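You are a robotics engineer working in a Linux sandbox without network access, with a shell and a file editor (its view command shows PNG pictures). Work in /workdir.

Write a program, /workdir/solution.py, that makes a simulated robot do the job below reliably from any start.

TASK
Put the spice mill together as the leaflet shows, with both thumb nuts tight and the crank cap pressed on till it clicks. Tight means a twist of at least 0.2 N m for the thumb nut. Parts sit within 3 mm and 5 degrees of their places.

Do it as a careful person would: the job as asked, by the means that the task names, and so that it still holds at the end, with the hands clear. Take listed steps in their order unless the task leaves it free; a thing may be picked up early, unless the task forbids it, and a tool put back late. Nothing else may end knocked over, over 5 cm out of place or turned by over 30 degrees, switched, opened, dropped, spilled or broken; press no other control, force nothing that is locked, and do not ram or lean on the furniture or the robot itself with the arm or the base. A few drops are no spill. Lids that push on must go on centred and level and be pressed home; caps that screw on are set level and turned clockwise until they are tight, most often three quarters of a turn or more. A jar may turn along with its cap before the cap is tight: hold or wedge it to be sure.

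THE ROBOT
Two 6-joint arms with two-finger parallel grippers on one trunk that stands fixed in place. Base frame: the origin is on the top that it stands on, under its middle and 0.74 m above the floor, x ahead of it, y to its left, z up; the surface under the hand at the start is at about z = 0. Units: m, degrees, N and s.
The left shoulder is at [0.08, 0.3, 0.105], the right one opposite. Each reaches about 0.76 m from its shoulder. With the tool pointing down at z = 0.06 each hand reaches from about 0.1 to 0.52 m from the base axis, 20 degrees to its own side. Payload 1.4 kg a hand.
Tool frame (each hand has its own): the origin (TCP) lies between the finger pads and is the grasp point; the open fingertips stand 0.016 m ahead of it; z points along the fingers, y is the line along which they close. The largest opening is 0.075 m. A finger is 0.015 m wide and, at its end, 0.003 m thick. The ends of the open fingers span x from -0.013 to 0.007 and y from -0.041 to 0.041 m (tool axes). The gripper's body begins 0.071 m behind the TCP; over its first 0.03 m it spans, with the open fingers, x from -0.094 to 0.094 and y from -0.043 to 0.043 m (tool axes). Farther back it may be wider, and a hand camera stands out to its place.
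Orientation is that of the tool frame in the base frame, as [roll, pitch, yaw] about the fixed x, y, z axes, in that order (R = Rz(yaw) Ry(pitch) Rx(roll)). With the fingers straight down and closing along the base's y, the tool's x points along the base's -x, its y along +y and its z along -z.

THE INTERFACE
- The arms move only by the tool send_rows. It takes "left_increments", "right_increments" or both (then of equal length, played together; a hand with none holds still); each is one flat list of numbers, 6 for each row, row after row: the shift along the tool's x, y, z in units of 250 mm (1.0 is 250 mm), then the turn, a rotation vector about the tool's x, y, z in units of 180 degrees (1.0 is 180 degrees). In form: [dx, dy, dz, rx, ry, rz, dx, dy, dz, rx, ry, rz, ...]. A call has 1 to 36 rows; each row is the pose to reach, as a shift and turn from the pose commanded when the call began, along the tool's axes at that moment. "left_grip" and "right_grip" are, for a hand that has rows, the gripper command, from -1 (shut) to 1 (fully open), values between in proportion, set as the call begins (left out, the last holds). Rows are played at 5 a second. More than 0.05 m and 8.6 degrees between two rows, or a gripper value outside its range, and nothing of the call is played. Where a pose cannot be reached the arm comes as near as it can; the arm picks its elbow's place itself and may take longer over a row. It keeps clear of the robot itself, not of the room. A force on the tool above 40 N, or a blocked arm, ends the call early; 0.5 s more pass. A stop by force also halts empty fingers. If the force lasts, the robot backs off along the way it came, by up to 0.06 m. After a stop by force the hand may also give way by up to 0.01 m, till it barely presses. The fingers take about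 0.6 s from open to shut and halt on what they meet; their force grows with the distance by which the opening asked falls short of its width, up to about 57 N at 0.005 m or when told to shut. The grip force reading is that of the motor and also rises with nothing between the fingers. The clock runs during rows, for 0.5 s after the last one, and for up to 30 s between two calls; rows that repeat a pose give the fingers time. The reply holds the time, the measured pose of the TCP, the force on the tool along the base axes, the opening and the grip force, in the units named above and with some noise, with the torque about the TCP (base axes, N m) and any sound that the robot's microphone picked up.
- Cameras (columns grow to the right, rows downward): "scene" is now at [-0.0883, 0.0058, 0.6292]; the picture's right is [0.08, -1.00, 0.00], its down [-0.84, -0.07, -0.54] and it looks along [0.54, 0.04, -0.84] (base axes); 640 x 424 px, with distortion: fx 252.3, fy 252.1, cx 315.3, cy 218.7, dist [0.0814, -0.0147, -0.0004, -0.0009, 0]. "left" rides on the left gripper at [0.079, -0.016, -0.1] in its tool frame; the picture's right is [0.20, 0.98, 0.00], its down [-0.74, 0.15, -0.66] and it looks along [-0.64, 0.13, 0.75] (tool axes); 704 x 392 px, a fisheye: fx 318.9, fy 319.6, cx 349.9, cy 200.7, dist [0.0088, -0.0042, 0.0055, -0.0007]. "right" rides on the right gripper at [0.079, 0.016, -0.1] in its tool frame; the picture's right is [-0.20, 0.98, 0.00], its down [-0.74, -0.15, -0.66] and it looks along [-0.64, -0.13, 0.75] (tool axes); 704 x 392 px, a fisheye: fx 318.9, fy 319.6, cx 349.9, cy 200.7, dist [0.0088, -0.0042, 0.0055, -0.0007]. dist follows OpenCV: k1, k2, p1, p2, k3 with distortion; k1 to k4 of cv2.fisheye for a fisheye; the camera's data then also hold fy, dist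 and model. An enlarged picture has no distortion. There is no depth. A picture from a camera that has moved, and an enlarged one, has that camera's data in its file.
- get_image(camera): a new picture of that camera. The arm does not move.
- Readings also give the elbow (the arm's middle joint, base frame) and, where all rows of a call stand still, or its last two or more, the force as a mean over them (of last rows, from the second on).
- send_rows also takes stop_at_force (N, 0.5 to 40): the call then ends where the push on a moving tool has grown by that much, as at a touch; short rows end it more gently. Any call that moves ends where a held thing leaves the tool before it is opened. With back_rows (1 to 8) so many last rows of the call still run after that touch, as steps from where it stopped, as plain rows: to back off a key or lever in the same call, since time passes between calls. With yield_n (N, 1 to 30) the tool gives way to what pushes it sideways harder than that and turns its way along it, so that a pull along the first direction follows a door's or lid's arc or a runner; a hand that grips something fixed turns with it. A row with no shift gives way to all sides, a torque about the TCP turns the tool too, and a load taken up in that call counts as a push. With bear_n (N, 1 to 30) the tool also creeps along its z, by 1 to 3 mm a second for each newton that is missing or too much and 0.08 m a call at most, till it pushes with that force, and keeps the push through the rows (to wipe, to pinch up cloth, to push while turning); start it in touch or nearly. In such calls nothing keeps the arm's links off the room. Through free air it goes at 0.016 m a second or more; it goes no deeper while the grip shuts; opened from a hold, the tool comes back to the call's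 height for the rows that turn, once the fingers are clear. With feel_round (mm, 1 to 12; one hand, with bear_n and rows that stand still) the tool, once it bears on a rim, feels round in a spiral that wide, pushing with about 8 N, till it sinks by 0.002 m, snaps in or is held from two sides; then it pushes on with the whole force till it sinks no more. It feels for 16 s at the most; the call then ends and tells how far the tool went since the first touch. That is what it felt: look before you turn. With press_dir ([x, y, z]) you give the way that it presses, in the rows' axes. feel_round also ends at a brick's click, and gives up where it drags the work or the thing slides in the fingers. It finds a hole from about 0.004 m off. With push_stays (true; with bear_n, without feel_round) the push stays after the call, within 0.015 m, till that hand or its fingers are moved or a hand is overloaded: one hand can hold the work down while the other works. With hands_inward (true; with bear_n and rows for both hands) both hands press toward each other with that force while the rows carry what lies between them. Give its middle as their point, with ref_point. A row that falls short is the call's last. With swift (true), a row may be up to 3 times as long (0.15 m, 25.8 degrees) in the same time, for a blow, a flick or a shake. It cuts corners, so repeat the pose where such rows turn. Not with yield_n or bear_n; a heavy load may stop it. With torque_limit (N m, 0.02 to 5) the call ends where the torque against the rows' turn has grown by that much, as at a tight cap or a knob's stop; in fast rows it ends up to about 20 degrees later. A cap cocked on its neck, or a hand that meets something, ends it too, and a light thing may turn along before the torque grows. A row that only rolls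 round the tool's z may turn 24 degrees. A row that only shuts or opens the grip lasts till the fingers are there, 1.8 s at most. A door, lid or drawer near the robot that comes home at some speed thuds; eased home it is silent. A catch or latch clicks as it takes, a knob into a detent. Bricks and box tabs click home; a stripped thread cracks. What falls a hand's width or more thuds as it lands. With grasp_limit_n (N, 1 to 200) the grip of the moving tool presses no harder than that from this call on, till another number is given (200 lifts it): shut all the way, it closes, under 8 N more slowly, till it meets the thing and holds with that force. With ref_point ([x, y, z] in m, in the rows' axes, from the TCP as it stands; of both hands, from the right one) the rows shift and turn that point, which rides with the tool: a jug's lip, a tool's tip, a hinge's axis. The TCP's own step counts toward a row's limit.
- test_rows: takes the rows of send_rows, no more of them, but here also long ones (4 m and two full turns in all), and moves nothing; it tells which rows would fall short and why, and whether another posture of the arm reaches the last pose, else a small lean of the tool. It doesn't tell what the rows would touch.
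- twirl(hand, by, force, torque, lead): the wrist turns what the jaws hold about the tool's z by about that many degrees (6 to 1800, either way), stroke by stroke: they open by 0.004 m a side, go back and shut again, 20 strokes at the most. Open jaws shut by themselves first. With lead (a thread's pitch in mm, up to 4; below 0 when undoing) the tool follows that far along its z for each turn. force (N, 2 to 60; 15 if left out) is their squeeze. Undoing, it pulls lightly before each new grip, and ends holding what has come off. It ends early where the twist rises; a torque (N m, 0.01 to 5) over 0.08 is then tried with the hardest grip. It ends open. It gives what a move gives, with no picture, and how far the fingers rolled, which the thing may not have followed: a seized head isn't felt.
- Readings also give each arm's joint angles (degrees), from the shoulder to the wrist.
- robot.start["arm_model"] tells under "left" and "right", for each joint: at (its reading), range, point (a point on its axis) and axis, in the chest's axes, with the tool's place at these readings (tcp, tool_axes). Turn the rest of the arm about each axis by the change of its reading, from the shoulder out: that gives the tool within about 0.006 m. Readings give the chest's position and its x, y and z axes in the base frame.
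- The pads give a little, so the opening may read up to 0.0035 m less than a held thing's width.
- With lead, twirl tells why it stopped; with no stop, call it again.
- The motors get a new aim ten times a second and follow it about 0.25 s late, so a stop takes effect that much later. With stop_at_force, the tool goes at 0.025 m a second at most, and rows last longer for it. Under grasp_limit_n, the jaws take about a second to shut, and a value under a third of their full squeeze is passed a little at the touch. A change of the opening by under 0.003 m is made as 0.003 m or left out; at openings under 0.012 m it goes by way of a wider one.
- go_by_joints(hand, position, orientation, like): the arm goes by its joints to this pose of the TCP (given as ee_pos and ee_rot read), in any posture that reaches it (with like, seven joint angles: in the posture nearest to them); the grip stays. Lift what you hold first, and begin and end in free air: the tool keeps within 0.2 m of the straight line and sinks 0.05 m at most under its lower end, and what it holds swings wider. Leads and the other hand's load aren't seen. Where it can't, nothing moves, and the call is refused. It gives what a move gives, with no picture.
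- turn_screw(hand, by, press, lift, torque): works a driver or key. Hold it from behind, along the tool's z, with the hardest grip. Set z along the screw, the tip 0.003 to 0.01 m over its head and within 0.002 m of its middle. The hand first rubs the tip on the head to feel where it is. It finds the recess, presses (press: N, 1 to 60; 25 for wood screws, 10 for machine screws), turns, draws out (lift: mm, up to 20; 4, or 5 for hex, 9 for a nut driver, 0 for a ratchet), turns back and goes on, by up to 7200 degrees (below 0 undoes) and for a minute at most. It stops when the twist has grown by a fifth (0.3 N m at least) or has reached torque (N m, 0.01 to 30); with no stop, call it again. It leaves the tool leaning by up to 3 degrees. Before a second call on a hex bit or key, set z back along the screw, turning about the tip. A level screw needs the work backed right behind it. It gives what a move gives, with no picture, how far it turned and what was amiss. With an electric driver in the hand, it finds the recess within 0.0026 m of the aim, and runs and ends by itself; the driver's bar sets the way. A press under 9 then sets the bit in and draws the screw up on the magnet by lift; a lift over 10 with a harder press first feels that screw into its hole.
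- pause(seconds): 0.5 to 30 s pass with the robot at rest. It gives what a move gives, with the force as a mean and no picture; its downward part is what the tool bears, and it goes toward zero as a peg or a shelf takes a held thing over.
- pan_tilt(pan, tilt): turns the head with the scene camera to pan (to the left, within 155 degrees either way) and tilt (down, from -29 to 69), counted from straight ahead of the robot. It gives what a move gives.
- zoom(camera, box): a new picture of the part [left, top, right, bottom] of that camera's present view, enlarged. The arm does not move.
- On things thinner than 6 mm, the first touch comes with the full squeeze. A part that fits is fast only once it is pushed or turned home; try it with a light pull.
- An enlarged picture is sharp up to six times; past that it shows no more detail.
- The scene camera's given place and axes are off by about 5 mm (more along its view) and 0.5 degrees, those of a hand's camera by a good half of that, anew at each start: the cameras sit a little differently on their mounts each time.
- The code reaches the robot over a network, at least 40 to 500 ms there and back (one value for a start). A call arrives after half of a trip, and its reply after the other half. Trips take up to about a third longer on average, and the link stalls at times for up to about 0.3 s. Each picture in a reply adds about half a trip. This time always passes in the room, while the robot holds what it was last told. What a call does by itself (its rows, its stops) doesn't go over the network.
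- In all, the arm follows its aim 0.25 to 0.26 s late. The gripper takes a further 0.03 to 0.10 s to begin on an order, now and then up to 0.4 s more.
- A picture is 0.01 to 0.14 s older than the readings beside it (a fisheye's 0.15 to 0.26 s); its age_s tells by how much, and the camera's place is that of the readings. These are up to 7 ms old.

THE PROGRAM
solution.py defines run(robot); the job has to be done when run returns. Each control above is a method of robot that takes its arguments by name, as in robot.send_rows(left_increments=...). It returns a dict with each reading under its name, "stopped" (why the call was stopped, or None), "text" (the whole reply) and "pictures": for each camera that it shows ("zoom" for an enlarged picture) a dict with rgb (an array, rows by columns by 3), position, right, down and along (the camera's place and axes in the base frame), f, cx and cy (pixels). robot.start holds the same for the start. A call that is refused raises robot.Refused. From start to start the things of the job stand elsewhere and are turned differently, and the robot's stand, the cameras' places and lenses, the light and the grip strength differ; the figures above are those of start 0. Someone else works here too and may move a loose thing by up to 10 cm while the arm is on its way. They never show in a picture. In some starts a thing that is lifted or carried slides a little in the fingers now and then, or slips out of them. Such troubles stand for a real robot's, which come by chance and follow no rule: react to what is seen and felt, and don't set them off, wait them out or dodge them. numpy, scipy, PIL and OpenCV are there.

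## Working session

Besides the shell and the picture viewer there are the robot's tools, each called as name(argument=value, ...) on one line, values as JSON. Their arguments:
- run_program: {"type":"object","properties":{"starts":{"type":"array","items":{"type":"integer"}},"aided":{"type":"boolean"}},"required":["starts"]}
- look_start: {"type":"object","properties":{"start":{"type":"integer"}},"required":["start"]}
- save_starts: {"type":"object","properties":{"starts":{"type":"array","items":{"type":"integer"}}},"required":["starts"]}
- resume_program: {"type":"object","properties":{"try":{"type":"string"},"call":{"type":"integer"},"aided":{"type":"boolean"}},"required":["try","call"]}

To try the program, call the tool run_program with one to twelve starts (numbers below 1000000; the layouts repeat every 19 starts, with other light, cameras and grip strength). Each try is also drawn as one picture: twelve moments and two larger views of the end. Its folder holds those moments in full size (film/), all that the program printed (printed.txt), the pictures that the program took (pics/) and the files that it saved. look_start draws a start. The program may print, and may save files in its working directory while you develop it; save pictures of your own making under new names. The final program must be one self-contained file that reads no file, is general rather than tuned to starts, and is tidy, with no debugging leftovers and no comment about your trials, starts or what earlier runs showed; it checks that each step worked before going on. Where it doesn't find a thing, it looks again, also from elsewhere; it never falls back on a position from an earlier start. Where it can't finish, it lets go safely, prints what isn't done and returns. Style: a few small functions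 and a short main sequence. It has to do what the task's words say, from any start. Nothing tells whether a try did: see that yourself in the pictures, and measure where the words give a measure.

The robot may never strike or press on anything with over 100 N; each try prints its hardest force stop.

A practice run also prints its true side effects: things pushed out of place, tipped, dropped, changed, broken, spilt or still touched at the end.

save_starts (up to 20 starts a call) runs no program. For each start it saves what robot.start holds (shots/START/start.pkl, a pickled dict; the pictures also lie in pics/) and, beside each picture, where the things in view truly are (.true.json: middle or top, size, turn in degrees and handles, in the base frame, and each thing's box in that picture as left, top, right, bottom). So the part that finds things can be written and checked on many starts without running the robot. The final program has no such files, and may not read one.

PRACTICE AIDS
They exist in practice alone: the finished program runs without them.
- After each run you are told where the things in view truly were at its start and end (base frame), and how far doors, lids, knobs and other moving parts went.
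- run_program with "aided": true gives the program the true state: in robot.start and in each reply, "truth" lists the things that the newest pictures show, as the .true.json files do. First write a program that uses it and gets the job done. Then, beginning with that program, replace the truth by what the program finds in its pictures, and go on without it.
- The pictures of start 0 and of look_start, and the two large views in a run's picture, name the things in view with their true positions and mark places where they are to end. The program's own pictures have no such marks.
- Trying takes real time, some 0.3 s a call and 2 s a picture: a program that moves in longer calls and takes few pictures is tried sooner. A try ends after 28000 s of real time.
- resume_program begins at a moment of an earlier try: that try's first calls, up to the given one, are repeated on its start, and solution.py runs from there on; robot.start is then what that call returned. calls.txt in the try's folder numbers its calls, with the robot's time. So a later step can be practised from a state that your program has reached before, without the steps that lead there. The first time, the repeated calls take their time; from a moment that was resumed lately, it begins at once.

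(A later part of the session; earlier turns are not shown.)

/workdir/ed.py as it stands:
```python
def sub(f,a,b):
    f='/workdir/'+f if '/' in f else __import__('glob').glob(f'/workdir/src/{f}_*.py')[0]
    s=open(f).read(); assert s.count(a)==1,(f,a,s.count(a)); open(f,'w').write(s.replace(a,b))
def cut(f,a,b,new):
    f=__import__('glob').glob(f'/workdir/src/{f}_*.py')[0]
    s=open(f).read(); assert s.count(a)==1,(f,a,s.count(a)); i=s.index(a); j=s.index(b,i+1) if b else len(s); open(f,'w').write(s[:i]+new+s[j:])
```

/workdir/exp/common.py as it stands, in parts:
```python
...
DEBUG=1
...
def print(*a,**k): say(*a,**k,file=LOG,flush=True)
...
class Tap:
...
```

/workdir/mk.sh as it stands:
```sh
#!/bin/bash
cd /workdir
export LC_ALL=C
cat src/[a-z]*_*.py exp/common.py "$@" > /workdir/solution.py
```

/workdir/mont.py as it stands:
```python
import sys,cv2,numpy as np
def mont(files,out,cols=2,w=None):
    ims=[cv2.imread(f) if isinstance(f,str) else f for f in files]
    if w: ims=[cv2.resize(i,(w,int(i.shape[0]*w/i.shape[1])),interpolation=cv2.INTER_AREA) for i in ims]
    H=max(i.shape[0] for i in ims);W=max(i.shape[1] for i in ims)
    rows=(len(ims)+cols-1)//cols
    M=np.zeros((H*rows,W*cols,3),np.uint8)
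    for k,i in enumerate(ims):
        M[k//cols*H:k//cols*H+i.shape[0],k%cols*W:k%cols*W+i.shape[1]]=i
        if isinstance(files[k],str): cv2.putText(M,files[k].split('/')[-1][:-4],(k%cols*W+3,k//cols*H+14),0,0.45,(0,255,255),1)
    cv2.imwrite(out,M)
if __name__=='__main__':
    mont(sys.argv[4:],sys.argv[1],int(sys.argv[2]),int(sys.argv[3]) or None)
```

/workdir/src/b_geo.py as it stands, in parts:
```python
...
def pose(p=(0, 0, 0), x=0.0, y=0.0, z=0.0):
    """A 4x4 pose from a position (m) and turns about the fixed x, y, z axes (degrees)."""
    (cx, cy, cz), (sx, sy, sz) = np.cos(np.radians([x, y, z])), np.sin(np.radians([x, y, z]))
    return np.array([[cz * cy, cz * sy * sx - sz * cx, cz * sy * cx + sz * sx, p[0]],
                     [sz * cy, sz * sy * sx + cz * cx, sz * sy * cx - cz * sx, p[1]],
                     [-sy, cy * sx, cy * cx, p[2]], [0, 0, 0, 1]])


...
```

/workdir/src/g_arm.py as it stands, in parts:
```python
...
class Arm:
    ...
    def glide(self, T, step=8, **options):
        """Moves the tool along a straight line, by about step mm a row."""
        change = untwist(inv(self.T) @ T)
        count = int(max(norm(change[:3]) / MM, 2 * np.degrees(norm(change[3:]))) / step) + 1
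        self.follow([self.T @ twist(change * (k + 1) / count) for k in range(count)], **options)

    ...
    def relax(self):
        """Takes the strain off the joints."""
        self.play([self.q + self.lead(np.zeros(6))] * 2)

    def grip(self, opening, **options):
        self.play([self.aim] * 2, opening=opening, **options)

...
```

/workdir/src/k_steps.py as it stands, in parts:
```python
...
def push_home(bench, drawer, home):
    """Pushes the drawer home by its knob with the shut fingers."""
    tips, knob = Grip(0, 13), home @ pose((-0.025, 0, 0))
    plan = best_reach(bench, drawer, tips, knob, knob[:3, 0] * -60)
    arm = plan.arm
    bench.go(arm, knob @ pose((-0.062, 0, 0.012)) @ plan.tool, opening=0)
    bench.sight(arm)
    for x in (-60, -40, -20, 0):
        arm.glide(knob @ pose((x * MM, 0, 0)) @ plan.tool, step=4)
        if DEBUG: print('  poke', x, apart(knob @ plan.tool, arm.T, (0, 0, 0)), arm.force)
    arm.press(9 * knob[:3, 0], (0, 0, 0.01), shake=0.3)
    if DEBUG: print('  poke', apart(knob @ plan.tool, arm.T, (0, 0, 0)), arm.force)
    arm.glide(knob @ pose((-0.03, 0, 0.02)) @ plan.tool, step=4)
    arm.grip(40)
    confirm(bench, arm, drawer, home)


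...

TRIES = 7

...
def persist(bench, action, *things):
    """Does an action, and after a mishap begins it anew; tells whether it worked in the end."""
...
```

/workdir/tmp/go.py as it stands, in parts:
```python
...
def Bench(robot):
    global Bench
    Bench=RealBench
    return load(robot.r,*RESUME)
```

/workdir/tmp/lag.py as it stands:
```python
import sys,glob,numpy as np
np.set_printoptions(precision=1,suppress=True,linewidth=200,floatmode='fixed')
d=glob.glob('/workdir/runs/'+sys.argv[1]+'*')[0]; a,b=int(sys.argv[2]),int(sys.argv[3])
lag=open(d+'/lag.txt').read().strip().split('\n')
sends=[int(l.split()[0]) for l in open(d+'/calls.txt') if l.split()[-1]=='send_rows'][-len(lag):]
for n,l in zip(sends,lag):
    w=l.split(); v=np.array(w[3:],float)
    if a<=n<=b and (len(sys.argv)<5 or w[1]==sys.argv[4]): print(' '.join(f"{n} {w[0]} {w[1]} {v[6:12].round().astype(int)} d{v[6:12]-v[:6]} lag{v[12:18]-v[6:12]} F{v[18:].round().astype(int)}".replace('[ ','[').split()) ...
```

View /workdir/tmp/a.png

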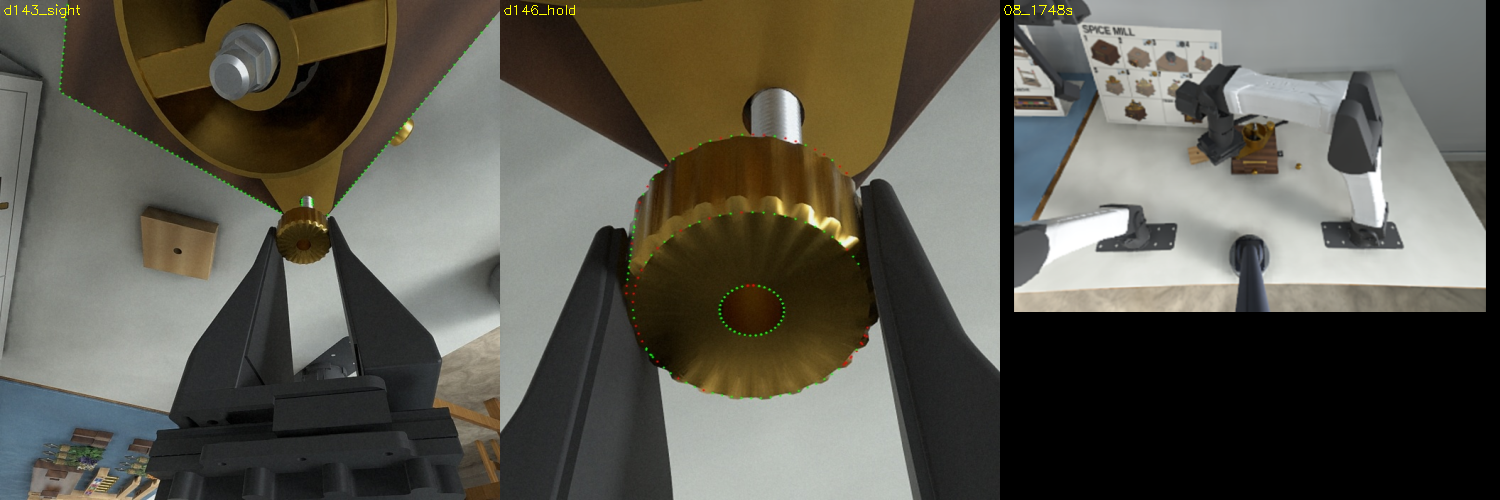

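```bash
cd /workdir && python3 - <<'E'
from ed import *
sub('k','''    arm.glide(knob @ pose((-0.03, 0, 0.02)) @ plan.tool, step=4)
    arm.grip(40)
''','''    if DEBUG: show_truth(bench, 'mill drawer')
    arm.relax()
    arm.glide(arm.T @ pose((0, 0, -0.025)), step=4)
    arm.glide(knob @ pose((-0.03, 0, 0.025)) @ plan.tool, step=4)
    arm.grip(40)
    if DEBUG: show_truth(bench, 'mill drawer')
''')
sub('k','TRIES = 7','TRIES = 9')
E
cat > exp/dr.py <<'E'

def run(robot):
    bench=Bench(Tap(robot))
    if persist(bench,get_ready): persist(bench,install,bench.drawer,fit_drawer)
    persist(bench,withdraw); show_truth(bench,'mill drawer')
def show_truth(b,*names):
    r=b.robot.get_image(camera='scene')
    for t in r.get('truth',[]):
        if t['name'] in names: print('TRUTH',t['name'],t['centre'],t['yaw'])
E
./mk.sh exp/dr.py
```

```text
(no output)
```

run_program(starts=[47,57,38,66], aided=true)

```text
start 47: the program ran to its end; ended at 268 s after 128 calls; force stops 0; side effects: none; picture: runs/065_start47/film.png
truly, at the start (base frame, m): mill drawer middle [0.146, 0.148, 0.02], turned 152.0 degrees; ring burr middle [0.25, 0.506, 0.013], turned -67.0 degrees; burr spindle middle [0.354, 0.456, 0.063], turned -109.0 degrees; brass hopper middle [0.391, -0.121, 0.032], turned 126.0 degrees; mill crank middle [0.12, -0.155, 0.016], turned -70.0 degrees; thumb nut middle [0.269, 0.043, 0.009], turned 103.0 degrees; thumb nut middle [0.467, 0.076, 0.009], turned 146.0 degrees; crank cap middle [0.328, 0.364, 0.009], turned 15.0 degrees; leaflet middle [0.573, 0.367, 0.133], turned -94.0 degrees; spindle block middle [0.354, 0.456, 0.008], turned -109.0 degrees
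truly, at the end (base frame, m): mill drawer middle [0.289, 0.18, 0.029], turned -89.0 degrees; ring burr middle [0.25, 0.506, 0.013], turned -67.0 degrees; burr spindle middle [0.354, 0.456, 0.063], turned -109.0 degrees; brass hopper middle [0.391, -0.121, 0.032], turned 126.0 degrees; mill crank middle [0.12, -0.155, 0.016], turned -70.0 degrees; thumb nut middle [0.269, 0.043, 0.009], turned 103.0 degrees; thumb nut middle [0.467, 0.076, 0.009], turned 146.0 degrees; crank cap middle [0.328, 0.364, 0.009], turned 15.0 degrees

start 57: the program ran to its end; ended at 255 s after 114 calls; force stops 0; side effects: none; picture: runs/065_start57/film.png
truly, at the start (base frame, m): mill drawer middle [0.131, 0.158, 0.02], turned -140.0 degrees; ring burr middle [0.183, 0.41, 0.013], turned 13.0 degrees; burr spindle middle [0.38, 0.508, 0.063], turned -83.0 degrees; brass hopper middle [0.539, -0.054, 0.032], turned 16.0 degrees; mill crank middle [0.138, 0.031, 0.016], turned -44.0 degrees; thumb nut middle [0.251, 0.034, 0.009], turned -29.0 degrees; thumb nut middle [0.133, -0.16, 0.009], turned -130.0 degrees; crank cap middle [0.415, 0.32, 0.009], turned -14.0 degrees; leaflet middle [0.581, 0.453, 0.133], turned -103.0 degrees; spindle block middle [0.38, 0.508, 0.008], turned -83.0 degrees
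truly, at the end (base frame, m): mill drawer middle [0.29, 0.179, 0.029], turned -90.0 degrees; ring burr middle [0.183, 0.41, 0.013], turned 13.0 degrees; burr spindle middle [0.38, 0.508, 0.063], turned -83.0 degrees; brass hopper middle [0.539, -0.054, 0.032], turned 16.0 degrees; mill crank middle [0.138, 0.031, 0.016], turned -44.0 degrees; thumb nut middle [0.251, 0.034, 0.009], turned -29.0 degrees; thumb nut middle [0.133, -0.16, 0.009], turned -130.0 degrees; crank cap middle [0.415, 0.32, 0.009], turned -14.0 degrees

start 38: the program ran to its end; ended at 310 s after 137 calls; force stops 0; side effects: none; picture: runs/065_start38/film.png
truly, at the start (base frame, m): mill drawer middle [0.131, 0.158, 0.02], turned -140.0 degrees; ring burr middle [0.183, 0.41, 0.013], turned 13.0 degrees; burr spindle middle [0.38, 0.508, 0.063], turned -83.0 degrees; brass hopper middle [0.539, -0.054, 0.032], turned 16.0 degrees; mill crank middle [0.138, 0.031, 0.016], turned -44.0 degrees; thumb nut middle [0.251, 0.034, 0.009], turned -29.0 degrees; thumb nut middle [0.133, -0.16, 0.009], turned -130.0 degrees; crank cap middle [0.415, 0.32, 0.009], turned -14.0 degrees; leaflet middle [0.581, 0.453, 0.133], turned -103.0 degrees; spindle block middle [0.38, 0.508, 0.008], turned -83.0 degrees
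truly, at the end (base frame, m): mill drawer middle [0.29, 0.181, 0.029], turned -90.0 degrees; ring burr middle [0.183, 0.41, 0.013], turned 13.0 degrees; burr spindle middle [0.38, 0.508, 0.063], turned -83.0 degrees; brass hopper middle [0.539, -0.054, 0.032], turned 16.0 degrees; mill crank middle [0.138, 0.031, 0.016], turned -44.0 degrees; thumb nut middle [0.251, 0.034, 0.009], turned -29.0 degrees; thumb nut middle [0.133, -0.16, 0.009], turned -130.0 degrees; crank cap middle [0.415, 0.32, 0.009], turned -14.0 degrees

start 66: the program ran to its end; ended at 280 s after 130 calls; force stops 0; side effects: none; picture: runs/065_start66/film.png
truly, at the start (base frame, m): mill drawer middle [0.146, 0.148, 0.02], turned 152.0 degrees; ring burr middle [0.25, 0.506, 0.013], turned -67.0 degrees; burr spindle middle [0.354, 0.456, 0.063], turned -109.0 degrees; brass hopper middle [0.391, -0.121, 0.032], turned 126.0 degrees; mill crank middle [0.12, -0.155, 0.016], turned -70.0 degrees; thumb nut middle [0.269, 0.043, 0.009], turned 103.0 degrees; thumb nut middle [0.467, 0.076, 0.009], turned 146.0 degrees; crank cap middle [0.328, 0.364, 0.009], turned 15.0 degrees; leaflet middle [0.573, 0.367, 0.133], turned -94.0 degrees; spindle block middle [0.354, 0.456, 0.008], turned -109.0 degrees
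truly, at the end (base frame, m): mill drawer middle [0.29, 0.179, 0.029], turned -90.0 degrees; ring burr middle [0.25, 0.506, 0.013], turned -67.0 degrees; burr spindle middle [0.354, 0.456, 0.063], turned -109.0 degrees; brass hopper middle [0.391, -0.121, 0.032], turned 126.0 degrees; mill crank middle [0.12, -0.155, 0.016], turned -70.0 degrees; thumb nut middle [0.269, 0.043, 0.009], turned 103.0 degrees; thumb nut middle [0.467, 0.076, 0.009], turned 146.0 degrees; crank cap middle [0.328, 0.364, 0.009], turned 15.0 degrees
```

```bash
cd /workdir && for r in runs/065*; do echo $r; grep "^reach\|poke 0\|poke \[\|TRUTH\|confirm" $r/log.txt | sed 's/  */ /g; s/\[ /[/g' | cut -c1-100; done; rm -f tmp/a.png; python3 mont.py tmp/a.png 2 600 $(ls runs/065_start47/d*spot* | tail -1) $(ls runs/065_start57/d*spot* | tail -1)
```

```text
runs/065_start38
reach 5.9 1 32 45
 poke 0 [-3.62 1.43 1.56 0.44 0.35 0.19] [-3. -6.2 -1.2]
 poke [-0.97 0.19 2.25 0.28 0.14 -0.05] [-8.6 -1.5 0.1]
TRUTH mill drawer [0.29, 0.181, 0.029] -90.0
TRUTH mill drawer [0.29, 0.181, 0.029] -90.0
 confirm drawer True [0.64 1.01 -0.1 -0.26 0.11 0.76]
TRUTH mill drawer [0.29, 0.181, 0.029] -90.0
runs/065_start47
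reach 7.0 1 24 60
 poke 0 [-2.94 1.61 6.67 1.03 0.13 0.19] [-3. -6.4 -1. ]
 poke [18.19 10.9 13.45 3.86 -3.7 -1.26] [-4.5 3.1 -0.6]
TRUTH mill drawer [0.29, 0.179, 0.03] -90.0
TRUTH mill drawer [0.289, 0.18, 0.029] -89.0
 confirm drawer True [0.25 -0.99 -0.44 -0.33 0.39 1.9 ]
TRUTH mill drawer [0.289, 0.18, 0.029] -89.0
runs/065_start57
reach 5.9 1 32 45
 poke 0 [-6.64 5.36 6.63 1.53 0.52 1.06] [-3.6 -4.6 -0.3]
 poke [16.61 6.13 13.86 2.66 -3.73 -1.52] [-5.1 -0.4 -1.2]
TRUTH mill drawer [0.29, 0.179, 0.029] -90.0
TRUTH mill drawer [0.29, 0.179, 0.029] -90.0
 confirm drawer True [0.33 -0.9 -0.03 -0.12 0.37 0.88]
TRUTH mill drawer [0.29, 0.179, 0.029] -90.0
runs/065_start66
reach 7.0 1 24 60
 poke 0 [0.45 3.02 6.44 1.04 -0.33 0.09] [-3.3 -6.4 -1.9]
 poke [8.36 7.47 10.15 2.42 -1.75 -0.72] [-8.6 -1.7 0.6]
TRUTH mill drawer [0.29, 0.179, 0.029] -90.0
TRUTH mill drawer [0.29, 0.179, 0.029] -90.0
 confirm drawer True [0.98 -0.73 -0.44 0.01 -0.1 0.82]
TRUTH mill drawer [0.29, 0.179, 0.029] -90.0
```

View /workdir/tmp/a.png

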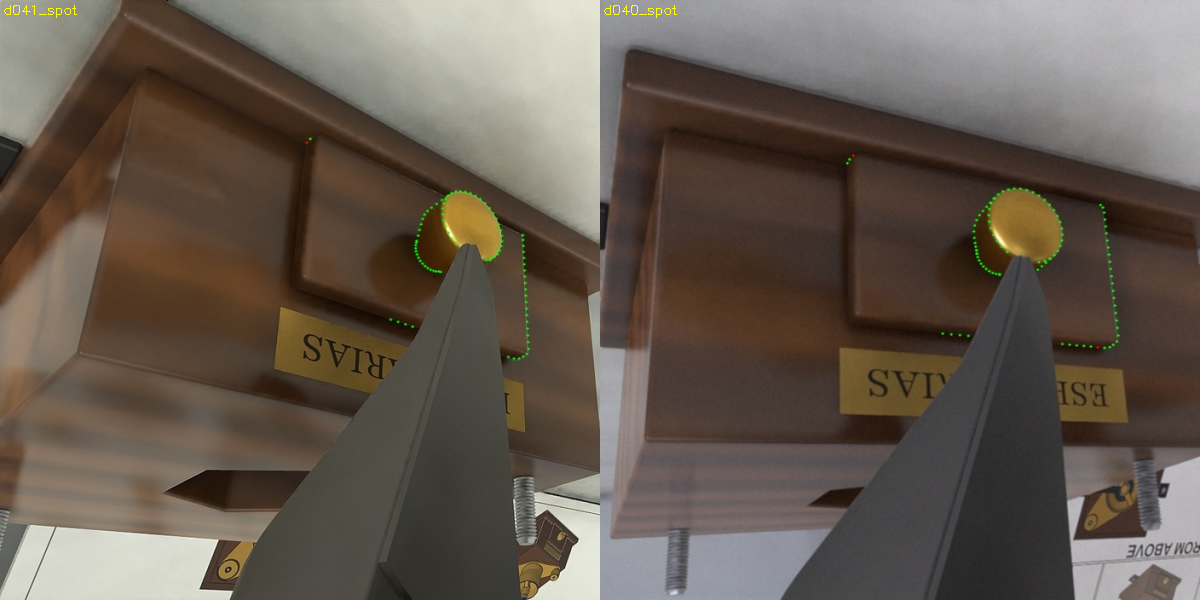

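```bash
cd /workdir && python3 - <<'E'
from ed import *
sub('k',"""    if DEBUG: show_truth(bench, 'mill drawer')
    arm.relax()""","    arm.relax()")
sub('k',"""    arm.grip(40)
    if DEBUG: show_truth(bench, 'mill drawer')
""","    arm.grip(40)\n")
E
./mk.sh; grep -h "heard" runs/06[04]*/log.txt | grep -o "heard: [a-z ,]*" | sort | uniq -c
```

```text
     20 heard: snap 
      1 heard: thud 
      1 heard: thud, thud 
```

run_program(starts=[59,60,61,62,63,64,65,67,68,69,70,71], aided=true)

```text
start 59: the program ran to its end; ended at 1457 s after 846 calls; force stops 0; side effects: none; picture: runs/066_start59/film.png
truly, at the start (base frame, m): mill drawer middle [0.189, -0.232, 0.02], turned -86.0 degrees; ring burr middle [0.473, 0.069, 0.013], turned -155.0 degrees; burr spindle middle [0.303, 0.144, 0.063], turned -112.0 degrees; brass hopper middle [0.334, -0.474, 0.032], turned -178.0 degrees; mill crank middle [0.255, -0.337, 0.016], turned 143.0 degrees; thumb nut middle [0.403, 0.06, 0.009], turned 9.0 degrees; thumb nut middle [0.199, -0.432, 0.009], turned 16.0 degrees; crank cap middle [0.104, 0.04, 0.009], turned -80.0 degrees; spindle block middle [0.303, 0.144, 0.008], turned -112.0 degrees; leaflet middle [0.629, 0.08, 0.133], turned -90.0 degrees; wooden key middle [0.315, 0.661, 0.006], turned -87.0 degrees; wooden key middle [0.315, 0.713, 0.006], turned -93.0 degrees
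truly, at the end (base frame, m): mill drawer middle [0.29, -0.119, 0.029], turned -90.0 degrees; ring burr middle [0.325, -0.12, 0.073], turned 150.0 degrees; burr spindle middle [0.324, -0.121, 0.107], turned -150.0 degrees; brass hopper middle [0.324, -0.121, 0.106], turned -45.0 degrees; mill crank middle [0.325, -0.158, 0.157], turned -90.0 degrees; thumb nut middle [0.376, -0.171, 0.086], turned 14.0 degrees; thumb nut middle [0.274, -0.069, 0.086], turned 135.0 degrees; crank cap middle [0.324, -0.122, 0.163], turned -20.0 degrees; spindle block middle [0.305, 0.143, 0.008], turned -112.0 degrees
228 the hopper is not where it was 
474 the right arm was stopped (stopped in row 10 (right hand): the held thing left the tool; t 
720 the thumb nut is not on its seat 
[]

start 60: the program ran to its end; ended at 1425 s after 783 calls; force stops 0; side effects: none; picture: runs/066_start60/film.png
truly, at the start (base frame, m): mill drawer middle [0.306, 0.155, 0.02], turned -95.0 degrees; ring burr middle [0.147, 0.193, 0.013], turned -107.0 degrees; burr spindle middle [0.334, 0.295, 0.063], turned -103.0 degrees; brass hopper middle [0.427, -0.169, 0.032], turned 39.0 degrees; mill crank middle [0.198, -0.121, 0.016], turned -44.0 degrees; thumb nut middle [0.211, 0.078, 0.009], turned 63.0 degrees; thumb nut middle [0.42, -0.364, 0.009], turned -179.0 degrees; crank cap middle [0.255, 0.261, 0.009], turned 131.0 degrees; spindle block middle [0.334, 0.295, 0.008], turned -103.0 degrees; leaflet middle [0.578, 0.182, 0.133], turned -97.0 degrees
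truly, at the end (base frame, m): mill drawer middle [0.29, -0.021, 0.029], turned -90.0 degrees; ring burr middle [0.325, -0.019, 0.073], turned -150.0 degrees; burr spindle middle [0.324, -0.02, 0.107], turned -150.0 degrees; brass hopper middle [0.324, -0.02, 0.106], turned 135.0 degrees; mill crank middle [0.324, -0.056, 0.157], turned -90.0 degrees; thumb nut middle [0.274, 0.031, 0.086], turned 51.0 degrees; thumb nut middle [0.376, -0.071, 0.086], turned -164.0 degrees; crank cap middle [0.324, -0.02, 0.163], turned 21.0 degrees; spindle block middle [0.332, 0.299, 0.008], turned -102.0 degrees; leaflet middle [0.578, 0.182, 0.133], turned -97.0 degrees
[]

start 61: the program ran to its end; ended at 1473 s after 929 calls; force stops 0; side effects: none; picture: runs/066_start61/film.png
truly, at the start (base frame, m): mill drawer middle [0.196, 0.217, 0.02], turned -65.0 degrees; ring burr middle [0.447, 0.143, 0.013], turned 158.0 degrees; burr spindle middle [0.33, 0.256, 0.063], turned -126.0 degrees; brass hopper middle [0.431, -0.231, 0.032], turned -36.0 degrees; mill crank middle [0.103, -0.04, 0.016], turned -81.0 degrees; thumb nut middle [0.461, 0.038, 0.009], turned 178.0 degrees; thumb nut middle [0.229, -0.282, 0.009], turned -41.0 degrees; crank cap middle [0.471, 0.28, 0.009], turned 76.0 degrees; spindle block middle [0.33, 0.256, 0.008], turned -126.0 degrees; leaflet middle [0.629, 0.18, 0.133], turned -90.0 degrees
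truly, at the end (base frame, m): mill drawer middle [0.29, -0.021, 0.029], turned -90.0 degrees; ring burr middle [0.324, -0.02, 0.073], turned 30.0 degrees; burr spindle middle [0.324, -0.021, 0.107], turned -149.0 degrees; brass hopper middle [0.324, -0.021, 0.106], turned -45.0 degrees; mill crank middle [0.325, -0.058, 0.157], turned -89.0 degrees; thumb nut middle [0.274, 0.031, 0.086], turned -73.0 degrees; thumb nut middle [0.376, -0.071, 0.086], turned -100.0 degrees; crank cap middle [0.324, -0.022, 0.163], turned 31.0 degrees; spindle block middle [0.329, 0.257, 0.008], turned -126.0 degrees
[]

start 62: the program ran to its end; ended at 1370 s after 853 calls; force stops 0; side effects: none; picture: runs/066_start62/film.png
truly, at the start (base frame, m): mill drawer middle [0.265, 0.249, 0.02], turned 51.0 degrees; ring burr middle [0.394, 0.219, 0.013], turned 26.0 degrees; burr spindle middle [0.404, 0.353, 0.063], turned -81.0 degrees; brass hopper middle [0.508, -0.064, 0.032], turned 172.0 degrees; mill crank middle [0.32, -0.206, 0.016], turned 107.0 degrees; thumb nut middle [0.422, -0.216, 0.009], turned 41.0 degrees; thumb nut middle [0.145, 0.078, 0.009], turned -143.0 degrees; crank cap middle [0.252, 0.363, 0.009], turned -148.0 degrees; spindle block middle [0.404, 0.353, 0.008], turned -81.0 degrees; leaflet middle [0.617, 0.261, 0.133], turned -91.0 degrees
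truly, at the end (base frame, m): mill drawer middle [0.29, 0.031, 0.029], turned -90.0 degrees; ring burr middle [0.325, 0.031, 0.073], turned -30.0 degrees; burr spindle middle [0.324, 0.03, 0.107], turned -148.0 degrees; brass hopper middle [0.324, 0.03, 0.106], turned 135.0 degrees; mill crank middle [0.325, -0.007, 0.157], turned -88.0 degrees; thumb nut middle [0.376, -0.021, 0.086], turned 32.0 degrees; thumb nut middle [0.274, 0.081, 0.086], turned 116.0 degrees; crank cap middle [0.324, 0.029, 0.163], turned 101.0 degrees; spindle block middle [0.403, 0.353, 0.008], turned -81.0 degrees; leaflet middle [0.617, 0.261, 0.133], turned -91.0 degrees
[]

start 63: the program ran to its end; ended at 1657 s after 990 calls; force stops 0; side effects: none; picture: runs/066_start63/film.png
truly, at the start (base frame, m): mill drawer middle [0.306, -0.135, 0.02], turned 172.0 degrees; ring burr middle [0.189, 0.176, 0.013], turned -114.0 degrees; burr spindle middle [0.346, 0.315, 0.063], turned -105.0 degrees; brass hopper middle [0.284, -0.32, 0.032], turned -45.0 degrees; mill crank middle [0.53, -0.105, 0.016], turned -91.0 degrees; thumb nut middle [0.417, -0.101, 0.009], turned 31.0 degrees; thumb nut middle [0.335, 0.177, 0.009], turned -155.0 degrees; crank cap middle [0.454, 0.097, 0.009], turned 57.0 degrees; spindle block middle [0.346, 0.315, 0.008], turned -105.0 degrees; leaflet middle [0.603, 0.244, 0.133], turned -94.0 degrees
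truly, at the end (base frame, m): mill drawer middle [0.29, 0.029, 0.029], turned -90.0 degrees; ring burr middle [0.325, 0.03, 0.073], turned -29.0 degrees; burr spindle middle [0.324, 0.03, 0.107], turned -150.0 degrees; brass hopper middle [0.324, 0.03, 0.106], turned -45.0 degrees; mill crank middle [0.324, -0.006, 0.157], turned -91.0 degrees; thumb nut middle [0.274, 0.081, 0.086], turned -38.0 degrees; thumb nut middle [0.376, -0.021, 0.086], turned -174.0 degrees; crank cap middle [0.324, 0.03, 0.162], turned 40.0 degrees; spindle block middle [0.346, 0.315, 0.008], turned -105.0 degrees
56 the drawer is not where it was 
[]

start 64: the program ran to its end; ended at 1252 s after 739 calls; force stops 0; side effects: none; picture: runs/066_start64/film.png
truly, at the start (base frame, m): mill drawer middle [0.358, 0.517, 0.02], turned -60.0 degrees; ring burr middle [0.424, 0.311, 0.013], turned 3.0 degrees; burr spindle middle [0.595, 0.216, 0.063], turned -119.0 degrees; brass hopper middle [0.358, 0.011, 0.032], turned 51.0 degrees; mill crank middle [0.241, 0.039, 0.016], turned -106.0 degrees; thumb nut middle [0.287, -0.119, 0.009], turned -146.0 degrees; thumb nut middle [0.063, 0.111, 0.009], turned 93.0 degrees; crank cap middle [0.554, 0.488, 0.009], turned 4.0 degrees; spindle block middle [0.595, 0.216, 0.008], turned -119.0 degrees; leaflet middle [0.715, 0.115, 0.133], turned -135.0 degrees
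truly, at the end (base frame, m): mill drawer middle [0.333, 0.205, 0.029], turned -135.0 degrees; ring burr middle [0.357, 0.18, 0.073], turned -15.0 degrees; burr spindle middle [0.357, 0.181, 0.107], turned -136.0 degrees; brass hopper middle [0.356, 0.181, 0.106], turned 90.0 degrees; mill crank middle [0.331, 0.156, 0.157], turned -136.0 degrees; thumb nut middle [0.357, 0.108, 0.086], turned -158.0 degrees; thumb nut middle [0.357, 0.252, 0.086], turned 140.0 degrees; crank cap middle [0.357, 0.181, 0.162], turned -91.0 degrees
[]

start 65: the program ran to its end; ended at 1634 s after 920 calls; force stops 0; side effects: none; picture: runs/066_start65/film.png
truly, at the start (base frame, m): mill drawer middle [0.184, 0.11, 0.02], turned -54.0 degrees; ring burr middle [0.431, 0.322, 0.013], turned 168.0 degrees; burr spindle middle [0.298, 0.265, 0.063], turned -101.0 degrees; brass hopper middle [0.428, -0.26, 0.032], turned -120.0 degrees; mill crank middle [0.171, -0.165, 0.016], turned 54.0 degrees; thumb nut middle [0.314, -0.523, 0.009], turned 171.0 degrees; thumb nut middle [0.291, -0.266, 0.009], turned -116.0 degrees; crank cap middle [0.443, -0.088, 0.009], turned -58.0 degrees; spindle block middle [0.298, 0.265, 0.008], turned -101.0 degrees; leaflet middle [0.611, 0.21, 0.133], turned -88.0 degrees; wooden key middle [0.315, 0.711, 0.006], turned -87.0 degrees
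truly, at the end (base frame, m): mill drawer middle [0.29, -0.07, 0.029], turned -90.0 degrees; ring burr middle [0.325, -0.069, 0.073], turned 150.0 degrees; burr spindle middle [0.324, -0.07, 0.107], turned -149.0 degrees; brass hopper middle [0.324, -0.07, 0.106], turned -45.0 degrees; mill crank middle [0.325, -0.107, 0.157], turned -88.0 degrees; thumb nut middle [0.376, -0.121, 0.086], turned -147.0 degrees; thumb nut middle [0.274, -0.019, 0.086], turned 11.0 degrees; crank cap middle [0.324, -0.071, 0.162], turned 15.0 degrees; spindle block middle [0.296, 0.265, 0.008], turned -101.0 degrees
[]

start 67: the program ran to its end; ended at 1591 s after 946 calls; force stops 0; side effects: none; picture: runs/066_start67/film.png
truly, at the start (base frame, m): mill drawer middle [0.199, 0.334, 0.02], turned 164.0 degrees; ring burr middle [0.392, 0.195, 0.013], turned 88.0 degrees; burr spindle middle [0.222, 0.183, 0.063], turned -101.0 degrees; brass hopper middle [0.325, -0.164, 0.032], turned 97.0 degrees; mill crank middle [0.421, -0.029, 0.016], turned 20.0 degrees; thumb nut middle [0.04, -0.129, 0.009], turned 129.0 degrees; thumb nut middle [0.317, 0.153, 0.009], turned 171.0 degrees; crank cap middle [0.161, -0.024, 0.009], turned -63.0 degrees; leaflet middle [0.549, 0.296, 0.133], turned -86.0 degrees; spindle block middle [0.222, 0.183, 0.008], turned -101.0 degrees
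truly, at the end (base frame, m): mill drawer middle [0.24, 0.03, 0.029], turned -90.0 degrees; ring burr middle [0.275, 0.03, 0.073], turned 150.0 degrees; burr spindle middle [0.275, 0.029, 0.107], turned -150.0 degrees; brass hopper middle [0.275, 0.029, 0.106], turned 135.0 degrees; mill crank middle [0.275, -0.007, 0.157], turned -90.0 degrees; thumb nut middle [0.224, 0.081, 0.086], turned -66.0 degrees; thumb nut middle [0.326, -0.021, 0.086], turned 40.0 degrees; crank cap middle [0.275, 0.029, 0.163], turned 10.0 degrees; leaflet middle [0.549, 0.296, 0.133], turned -86.0 degrees; spindle block middle [0.222, 0.183, 0.008], turned -101.0 degrees
306 the thumb nut is not where it was 
[]

start 68: the program ran to its end; ended at 2192 s after 1171 calls; force stops 0; side effects: none; picture: runs/066_start68/film.png
truly, at the start (base frame, m): mill drawer middle [0.288, 0.325, 0.02], turned -160.0 degrees; ring burr middle [0.386, 0.376, 0.013], turned -60.0 degrees; burr spindle middle [0.323, 0.166, 0.063], turned -74.0 degrees; brass hopper middle [0.34, -0.263, 0.032], turned -87.0 degrees; mill crank middle [0.453, -0.108, 0.016], turned 116.0 degrees; thumb nut middle [0.145, -0.227, 0.009], turned -128.0 degrees; thumb nut middle [0.172, 0.004, 0.009], turned -141.0 degrees; crank cap middle [0.272, -0.162, 0.009], turned 39.0 degrees; leaflet middle [0.548, 0.289, 0.133], turned -94.0 degrees; spindle block middle [0.323, 0.166, 0.008], turned -74.0 degrees
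truly, at the end (base frame, m): mill drawer middle [0.29, -0.02, 0.029], turned -90.0 degrees; ring burr middle [0.324, -0.02, 0.073], turned -90.0 degrees; burr spindle middle [0.324, -0.02, 0.107], turned -89.0 degrees; brass hopper middle [0.324, -0.02, 0.106], turned -45.0 degrees; mill crank middle [0.325, -0.057, 0.157], turned -89.0 degrees; thumb nut middle [0.376, -0.071, 0.086], turned 117.0 degrees; thumb nut middle [0.274, 0.031, 0.086], turned -167.0 degrees; crank cap middle [0.324, -0.021, 0.162], turned 54.0 degrees; leaflet middle [0.548, 0.289, 0.133], turned -94.0 degrees; spindle block middle [0.322, 0.166, 0.008], turned -74.0 degrees
[]

start 69: the program ran to its end; ended at 1397 s after 857 calls; force stops 0; side effects: none; picture: runs/066_start69/film.png
truly, at the start (base frame, m): mill drawer middle [0.2, 0.208, 0.02], turned -77.0 degrees; ring burr middle [0.391, 0.167, 0.013], turned 148.0 degrees; burr spindle middle [0.416, 0.271, 0.063], turned -96.0 degrees; brass hopper middle [0.562, -0.129, 0.032], turned -56.0 degrees; mill crank middle [0.272, -0.254, 0.016], turned 52.0 degrees; thumb nut middle [0.183, -0.07, 0.009], turned -55.0 degrees; thumb nut middle [0.451, -0.155, 0.009], turned -180.0 degrees; crank cap middle [0.341, -0.152, 0.009], turned 99.0 degrees; spindle block middle [0.416, 0.271, 0.008], turned -96.0 degrees; leaflet middle [0.586, 0.295, 0.133], turned -93.0 degrees
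truly, at the end (base frame, m): mill drawer middle [0.29, -0.021, 0.029], turned -90.0 degrees; ring burr middle [0.325, -0.02, 0.073], turned 90.0 degrees; burr spindle middle [0.324, -0.02, 0.107], turned -148.0 degrees; brass hopper middle [0.324, -0.02, 0.106], turned -45.0 degrees; mill crank middle [0.326, -0.057, 0.157], turned -88.0 degrees; thumb nut middle [0.376, -0.071, 0.086], turned -127.0 degrees; thumb nut middle [0.274, 0.031, 0.086], turned -99.0 degrees; crank cap middle [0.324, -0.021, 0.162], turned 67.0 degrees; spindle block middle [0.415, 0.271, 0.008], turned -96.0 degrees
[]

start 70: the program ran to its end; ended at 1318 s after 757 calls; force stops 0; side effects: none; picture: runs/066_start70/film.png
truly, at the start (base frame, m): mill drawer middle [0.21, 0.156, 0.02], turned 157.0 degrees; ring burr middle [0.314, 0.148, 0.013], turned -114.0 degrees; burr spindle middle [0.426, 0.208, 0.063], turned -59.0 degrees; brass hopper middle [0.516, -0.315, 0.032], turned -117.0 degrees; mill crank middle [0.338, -0.304, 0.016], turned 160.0 degrees; thumb nut middle [0.129, -0.044, 0.009], turned 159.0 degrees; thumb nut middle [0.389, -0.232, 0.009], turned 159.0 degrees; crank cap middle [0.354, 0.222, 0.009], turned 44.0 degrees; spindle block middle [0.426, 0.208, 0.008], turned -59.0 degrees; leaflet middle [0.617, 0.177, 0.133], turned -92.0 degrees
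truly, at the end (base frame, m): mill drawer middle [0.29, -0.02, 0.029], turned -90.0 degrees; ring burr middle [0.325, -0.02, 0.073], turned -150.0 degrees; burr spindle middle [0.324, -0.02, 0.107], turned -90.0 degrees; brass hopper middle [0.324, -0.02, 0.106], turned -45.0 degrees; mill crank middle [0.324, -0.057, 0.157], turned -91.0 degrees; thumb nut middle [0.274, 0.031, 0.086], turned 177.0 degrees; thumb nut middle [0.376, -0.071, 0.086], turned 59.0 degrees; crank cap middle [0.324, -0.021, 0.163], turned 12.0 degrees
[]

start 71: the program ran to its end; ended at 1479 s after 774 calls; force stops 0; side effects: none; picture: runs/066_start71/film.png
truly, at the start (base frame, m): mill drawer middle [0.126, -0.058, 0.02], turned -30.0 degrees; ring burr middle [0.24, 0.163, 0.013], turned 7.0 degrees; burr spindle middle [0.38, 0.096, 0.063], turned -124.0 degrees; brass hopper middle [0.495, -0.263, 0.032], turned -109.0 degrees; mill crank middle [0.26, -0.382, 0.016], turned 83.0 degrees; thumb nut middle [0.464, -0.113, 0.009], turned 151.0 degrees; thumb nut middle [0.314, -0.471, 0.009], turned 89.0 degrees; crank cap middle [0.291, 0.179, 0.009], turned -86.0 degrees; spindle block middle [0.38, 0.096, 0.008], turned -124.0 degrees; leaflet middle [0.605, 0.186, 0.133], turned -91.0 degrees; wooden key middle [0.315, 0.711, 0.006], turned -87.0 degrees
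truly, at the end (base frame, m): mill drawer middle [0.29, -0.071, 0.029], turned -90.0 degrees; ring burr middle [0.325, -0.069, 0.073], turned -30.0 degrees; burr spindle middle [0.324, -0.071, 0.107], turned -148.0 degrees; brass hopper middle [0.324, -0.07, 0.106], turned -45.0 degrees; mill crank middle [0.325, -0.107, 0.157], turned -88.0 degrees; thumb nut middle [0.274, -0.019, 0.086], turned -169.0 degrees; thumb nut middle [0.376, -0.121, 0.086], turned 3.0 degrees; crank cap middle [0.324, -0.071, 0.163], turned -93.0 degrees
[]
```

```bash
cd /workdir; cp -r src old/src_066; f() { grep -v "^  check\|BIAS\|share.*merit\|of patch\|^  patch" | sed 's/  */ /g; s/\[ /[/g; s/ \]/]/g' | cut -c1-${1:-120}; }; grep "CHECKPOINT\|^plan\|^relay" runs/066_start68/log.txt | f 70; grep -B4 "Mishap: the thumb nut is not on its seat" runs/066_start59/log.txt | f;  for p in "thumb nut" "ring burr" spindle hopper crank drawer; do echo -n "$p z: "; grep -h "confirm $p True" runs/06[046]*/log.txt | sed 's/.*\[ *//; s/\]//' | awk -v k=$([ "$p" = drawer ] && echo 1 || echo 3) '{print $k}' | sort -g | awk '{a[NR]=$1} END{print a[1],a[2],a[3],"med",a[int(NR/2)],a[NR-3],a[NR-2],a[NR-1],a[NR],"n",NR}'; done; echo dips per run; for r in runs/06[046]*; do echo -n "$(grep -c '^   dip (' $r/log.txt) "; done
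```

```text
CHECKPOINT wake 52 t 109.1
relay 7.7 left thumb nut 26 0 [0.13 0.12] 0
plan drawer 9.0 left65 0 180
CHECKPOINT 0 122 t 283.0
plan ring burr 7.9 left44 0 60
CHECKPOINT 1 165 t 364.6
plan spindle 8.0 left12 16 -45
CHECKPOINT 2 225 t 467.7
plan hopper 0.9 right21 32 -45
CHECKPOINT 3 396 t 762.5
plan thumb nut -9.3 left26 40 -120
relay -2.5 left thumb nut 26 40 [0.13 0.] 0
plan thumb nut 6.5 right26 0 75
CHECKPOINT 4 650 t 1218.5
plan thumb nut 5.8 right26 0 90
CHECKPOINT 5 1041 t 1901.8
plan crank -6.2 right18 8 150
relay -0.2 right crank 18 0 [0.17 -0.09] 180
plan crank -1.1 right18 16 150
relay -0.2 left crank 18 0 [0.17 -0.09] 180
CHECKPOINT 6 1122 t 2091.9
plan crank cap 3.5 left18 16 -60
CHECKPOINT 7 1164 t 2171.5
 sight 0.91 [-0.76 0.2 2.76 0.2 0.1 -0.11] #110
 spot thumb nut 0.78 [2.27 -2.76 6.96 0.39 0.79 -0.06] #111
 confirm thumb nut True [2.27 -2.76 6.96 0.39 0.79 -0.06]
Mishap: the thumb nut is not on its seat.
thumb nut z: 0.54 0.56 0.69 med 1.51 2.29 2.58 3.18 6.96 n 66
ring burr z: -1.58 -0.07 0.03 med 0.37 0.74 0.77 0.78 0.8 n 32
spindle z: -1.54 -0.65 -0.51 med 0.02 0.78 0.8 0.81 0.98 n 32
hopper z: 0.13 0.24 0.26 med 0.49 0.79 0.79 0.82 0.9 n 32
crank z: -0.9 -0.55 -0.41 med 0.24 0.57 0.57 0.8 0.84 n 32
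drawer z: -0.71 -0.7 -0.66 med -0.03 0.93 1.24 1.5 1.62 n 32
dips per run
8 8 8 8 8 8 10 8 11 9 8 18 8 12 13 9 8 8 8 8 8 8 8 8 8 8 11 8 18 11 8 8 
```

```bash
cd /workdir && f() { grep -v "^  check\|BIAS\|share.*merit\|of patch\|^  patch" | sed 's/  */ /g; s/\[ /[/g; s/ \]/]/g' | cut -c1-${1:-120}; }; grep -B22 -A14 "Mishap: the thumb nut is not on its seat" runs/066_start59/log.txt | f 140; echo; sed -n '/CHECKPOINT 4/,/CHECKPOINT 5/p' runs/066_start68/log.txt | grep -c "ribs"; sed -n '/CHECKPOINT 4/,/CHECKPOINT 5/p' runs/066_start68/log.txt | grep "swing\|dip (" | f 200; python3 tmp/lag.py 066_start59 706 718
```

```text
 ribs 0.83 [1.39 -1.15 10.61] 24.8 ribs 0.80 [1.2 -1.74 9.67] 24.8 turned -6.7 0.99
 ribs 0.84 [1.38 -1.29 10.17] 25.4 ribs 0.80 [1.26 -1.99 9.35] 25.4 turned -7.1 0.99
 ribs 0.84 [1.59 -1.27 9.76] 25.4 ribs 0.80 [1.42 -2.04 9.21] 25.4 turned -7.4 0.99
 ribs 0.82 [1.51 -1.14 9.59] 24.8 ribs 0.82 [1.17 -2.12 8.98] 24.8 turned 7.5 0.99
 ribs 0.82 [1.93 -1.45 9.29] 25.4 ribs 0.80 [1.23 -2.33 8.43] 25.4 turned 7.5 0.98
 ribs 0.83 [1.43 -1.32 8.82] 25.4 ribs 0.79 [0.99 -2.01 8.08] 25.4 turned -7.4 0.99
 ribs 0.82 [1.51 -1.33 8.74] 24.8 ribs 0.78 [0.7 -1.54 7.75] 24.8 turned -7.1 0.99
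 ribs 0.82 [1.62 -1.11 8.36] 25.4 ribs 0.77 [1.4 -2.06 7.68] 25.4 turned -7.5 0.99
 ribs 0.82 [1.55 -1.43 7.92] 25.4 ribs 0.76 [0.82 -1.82 7.08] 25.4 turned 7.2 0.99
 ribs 0.76 [1.76 -1.44 7.97] 24.8 ribs 0.76 [1.31 -2.03 6.7] 24.8 turned -7.4 0.99
 ribs 0.81 [1.52 -1.08 7.18] 25.4 ribs 0.77 [1.06 -2.01 6.22] 25.4 turned 7.2 0.99
 ribs 0.78 [1.19 -1.27 6.72] 25.3 ribs 0.78 [1.26 -1.94 6.36] 25.3 turned -7.0 0.99
 ribs 0.78 [1.55 -1.03 6.33] 25.0 ribs 0.76 [1.03 -2.06 5.75] 24.8 turned -6.3 0.99
 ribs 0.79 [1.68 -1.24 6.12] 25.6 ribs 0.78 [1.45 -2.38 5.6] 25.6 turned 7.4 0.99
 ribs 0.80 [1.45 -1.41 5.96] 25.4 ribs 0.75 [1.24 -2.28 5.12] 25.4 turned -7.4 0.99
 ribs 0.80 [1.66 -1.21 5.53] 24.8 ribs 0.80 [0.77 -1.95 4.75] 24.7 turned -5.8 1.0
 ribs 0.81 [1.42 -0.92 5.47] 25.6 ribs 0.79 [1.72 -2.4 4.81] 25.3 turned 0.0 0.99
 ribs 0.79 [1.74 -3.1 5.02] 24.7 turned 0.1 0.99
 sight 0.91 [-0.76 0.2 2.76 0.2 0.1 -0.11] #110
 spot thumb nut 0.78 [2.27 -2.76 6.96 0.39 0.79 -0.06] #111
 confirm thumb nut True [2.27 -2.76 6.96 0.39 0.79 -0.06]
Mishap: the thumb nut is not on its seat.
swing [(7.1, 'left', 16, 285, 15), (8.4, 'left', 16, 285, 30), (9.7, 'left', 16, 300, 45), (10.7, 'left', 16, 300, 60), (9.6, 'left', 24, 30
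 sight 0.82 [-0.5 -1.48 0.01 -0.08 0.06 0.23] #112
 spot thumb nut 0.84 [0.17 1.1 -2.83 -0.3 0.05 -0.16] #113
 sight 0.82 [-0.54 -1.35 -0.55 0.12 0.03 0.32] #114
 sight 0.84 [1.64 -1.14 0.34 0. 0.25 0.22] #115
 ribs 0.88 [-0.98 0.11 1.74] 25.2 ribs 0.88 [-0.56 0.47 2.19] 24.7 turned 0.0 0.99
 ribs 0.89 [-1.19 0.09 2.07] 24.6 turned -0.3 0.99
 sight 0.81 [1.31 -2.8 -0.76 0.32 -0.15 0.49] #116
 spot thumb nut 0.81 [-0.26 -0.2 1.16 0.5 -0.57 -0.09] #117
 confirm thumb nut True [-0.26 -0.2 1.16 0.5 -0.57 -0.09]

15
 dip (0, 0) [-1.44 -2.91 2.73 -0.32 0.71 -1.06] [-3.2 -4. 5.1]
 dip (1.1, 0) [0.01 -0.02 -0.27 -1.03 -0.31 -0.65] [-4.4 -6. 3.8]
 dip (-1.1, 0) [-0.66 0.25 -1.91 -1.09 -0.19 -0.45] [-2.2 -1.5 5.3]
 dip (0, 0.9) [0.52 -0.26 -1.62 -0.38 -0.18 1.36] [-2.4 -4.1 4.2]
 dip (0, -0.9) [-0.6 -0.32 -1.96 -1.07 0.65 -0.39] [-3.2 -5.5 2.5]
 dip (2.2, 0) [-0.19 -0.78 2.06 -0.34 0.35 -2.04] [-3.3 -6.7 4.7]
 dip (-2.2, 0) [0.28 0.6 2.17 -1.53 0.73 -2.81] [-2.5 -5.3 5.9]
 dip (0, 0) [1.05 0.28 -10.38 -1.92 0.02 2.96] [-3.6 -5.3 -1.1]
swing [(7.0, 'left', 16, 285, 15), (8.3, 'left', 16, 300, 30), (9.8, 'left', 16, 315, 45), (10.8, 'left', 16, 315, 60), (11.9, 'left', 16, 315, 75), (12.2, 'left', 16, 315, 90), (8.4, 'right', 0, 105,
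706 relax -1 [46 16 93 70 85 15] d[0.0 0.1 0.0 0.1 -0.2 0.3] lag[0.1 -0.3 -0.3 -0.0 0.3 0.0] F[1 1 -1]
707 grip -1 [46 16 93 70 85 14] d[0.0 0.0 0.0 0.0 0.0 -0.1] lag[0.1 -0.3 -0.3 -0.0 0.3 0.1] F[0 0 0]
708 follow -1 [56 6 104 67 86 -95] d[ 10.0 -9.5 10.9 -3.8 0.5 -109.5] lag[0.2 -1.5 0.7 -1.5 -0.0 -1.0] F[4 3 1]
709 grip -1 [55 6 104 67 86 -96] d[-0.1 0.0 0.0 0.1 0.0 -0.5] lag[0.3 -1.5 0.7 -1.6 -0.0 -0.5] F[2 3 1]
711 follow -1 [55 7 103 67 85 -89] d[-0.3 1.1 -1.1 0.1 -0.5 6.8] lag[-0.2 1.2 -1.8 0.6 0.4 2.1] F[-3 -3 -1]
713 follow -1 [55 9 101 67 85 -82] d[-0.1 1.3 -1.5 0.5 -0.3 6.8] lag[-0.6 0.9 -1.4 0.3 0.2 1.9] F[-4 -4 0]
715 relax -1 [55 9 101 67 85 -82] d[0.0 -0.1 0.0 -0.1 -0.1 -0.1] lag[-0.4 -0.1 -0.4 0.1 0.2 -0.1] F[0 2 0]
716 grip -1 [55 9 101 67 85 -82] d[0.0 0.0 -0.1 0.1 0.1 0.1] lag[-0.4 -0.1 -0.3 0.0 0.1 -0.2] F[-1 -1 0]
717 follow -1 [55 9 93 75 85 -82] d[0.1 0.1 -8.1 8.1 -0.1 -0.1] lag[-0.1 -0.2 -1.1 1.4 0.1 0.1] F[-1 -1 -2]
```

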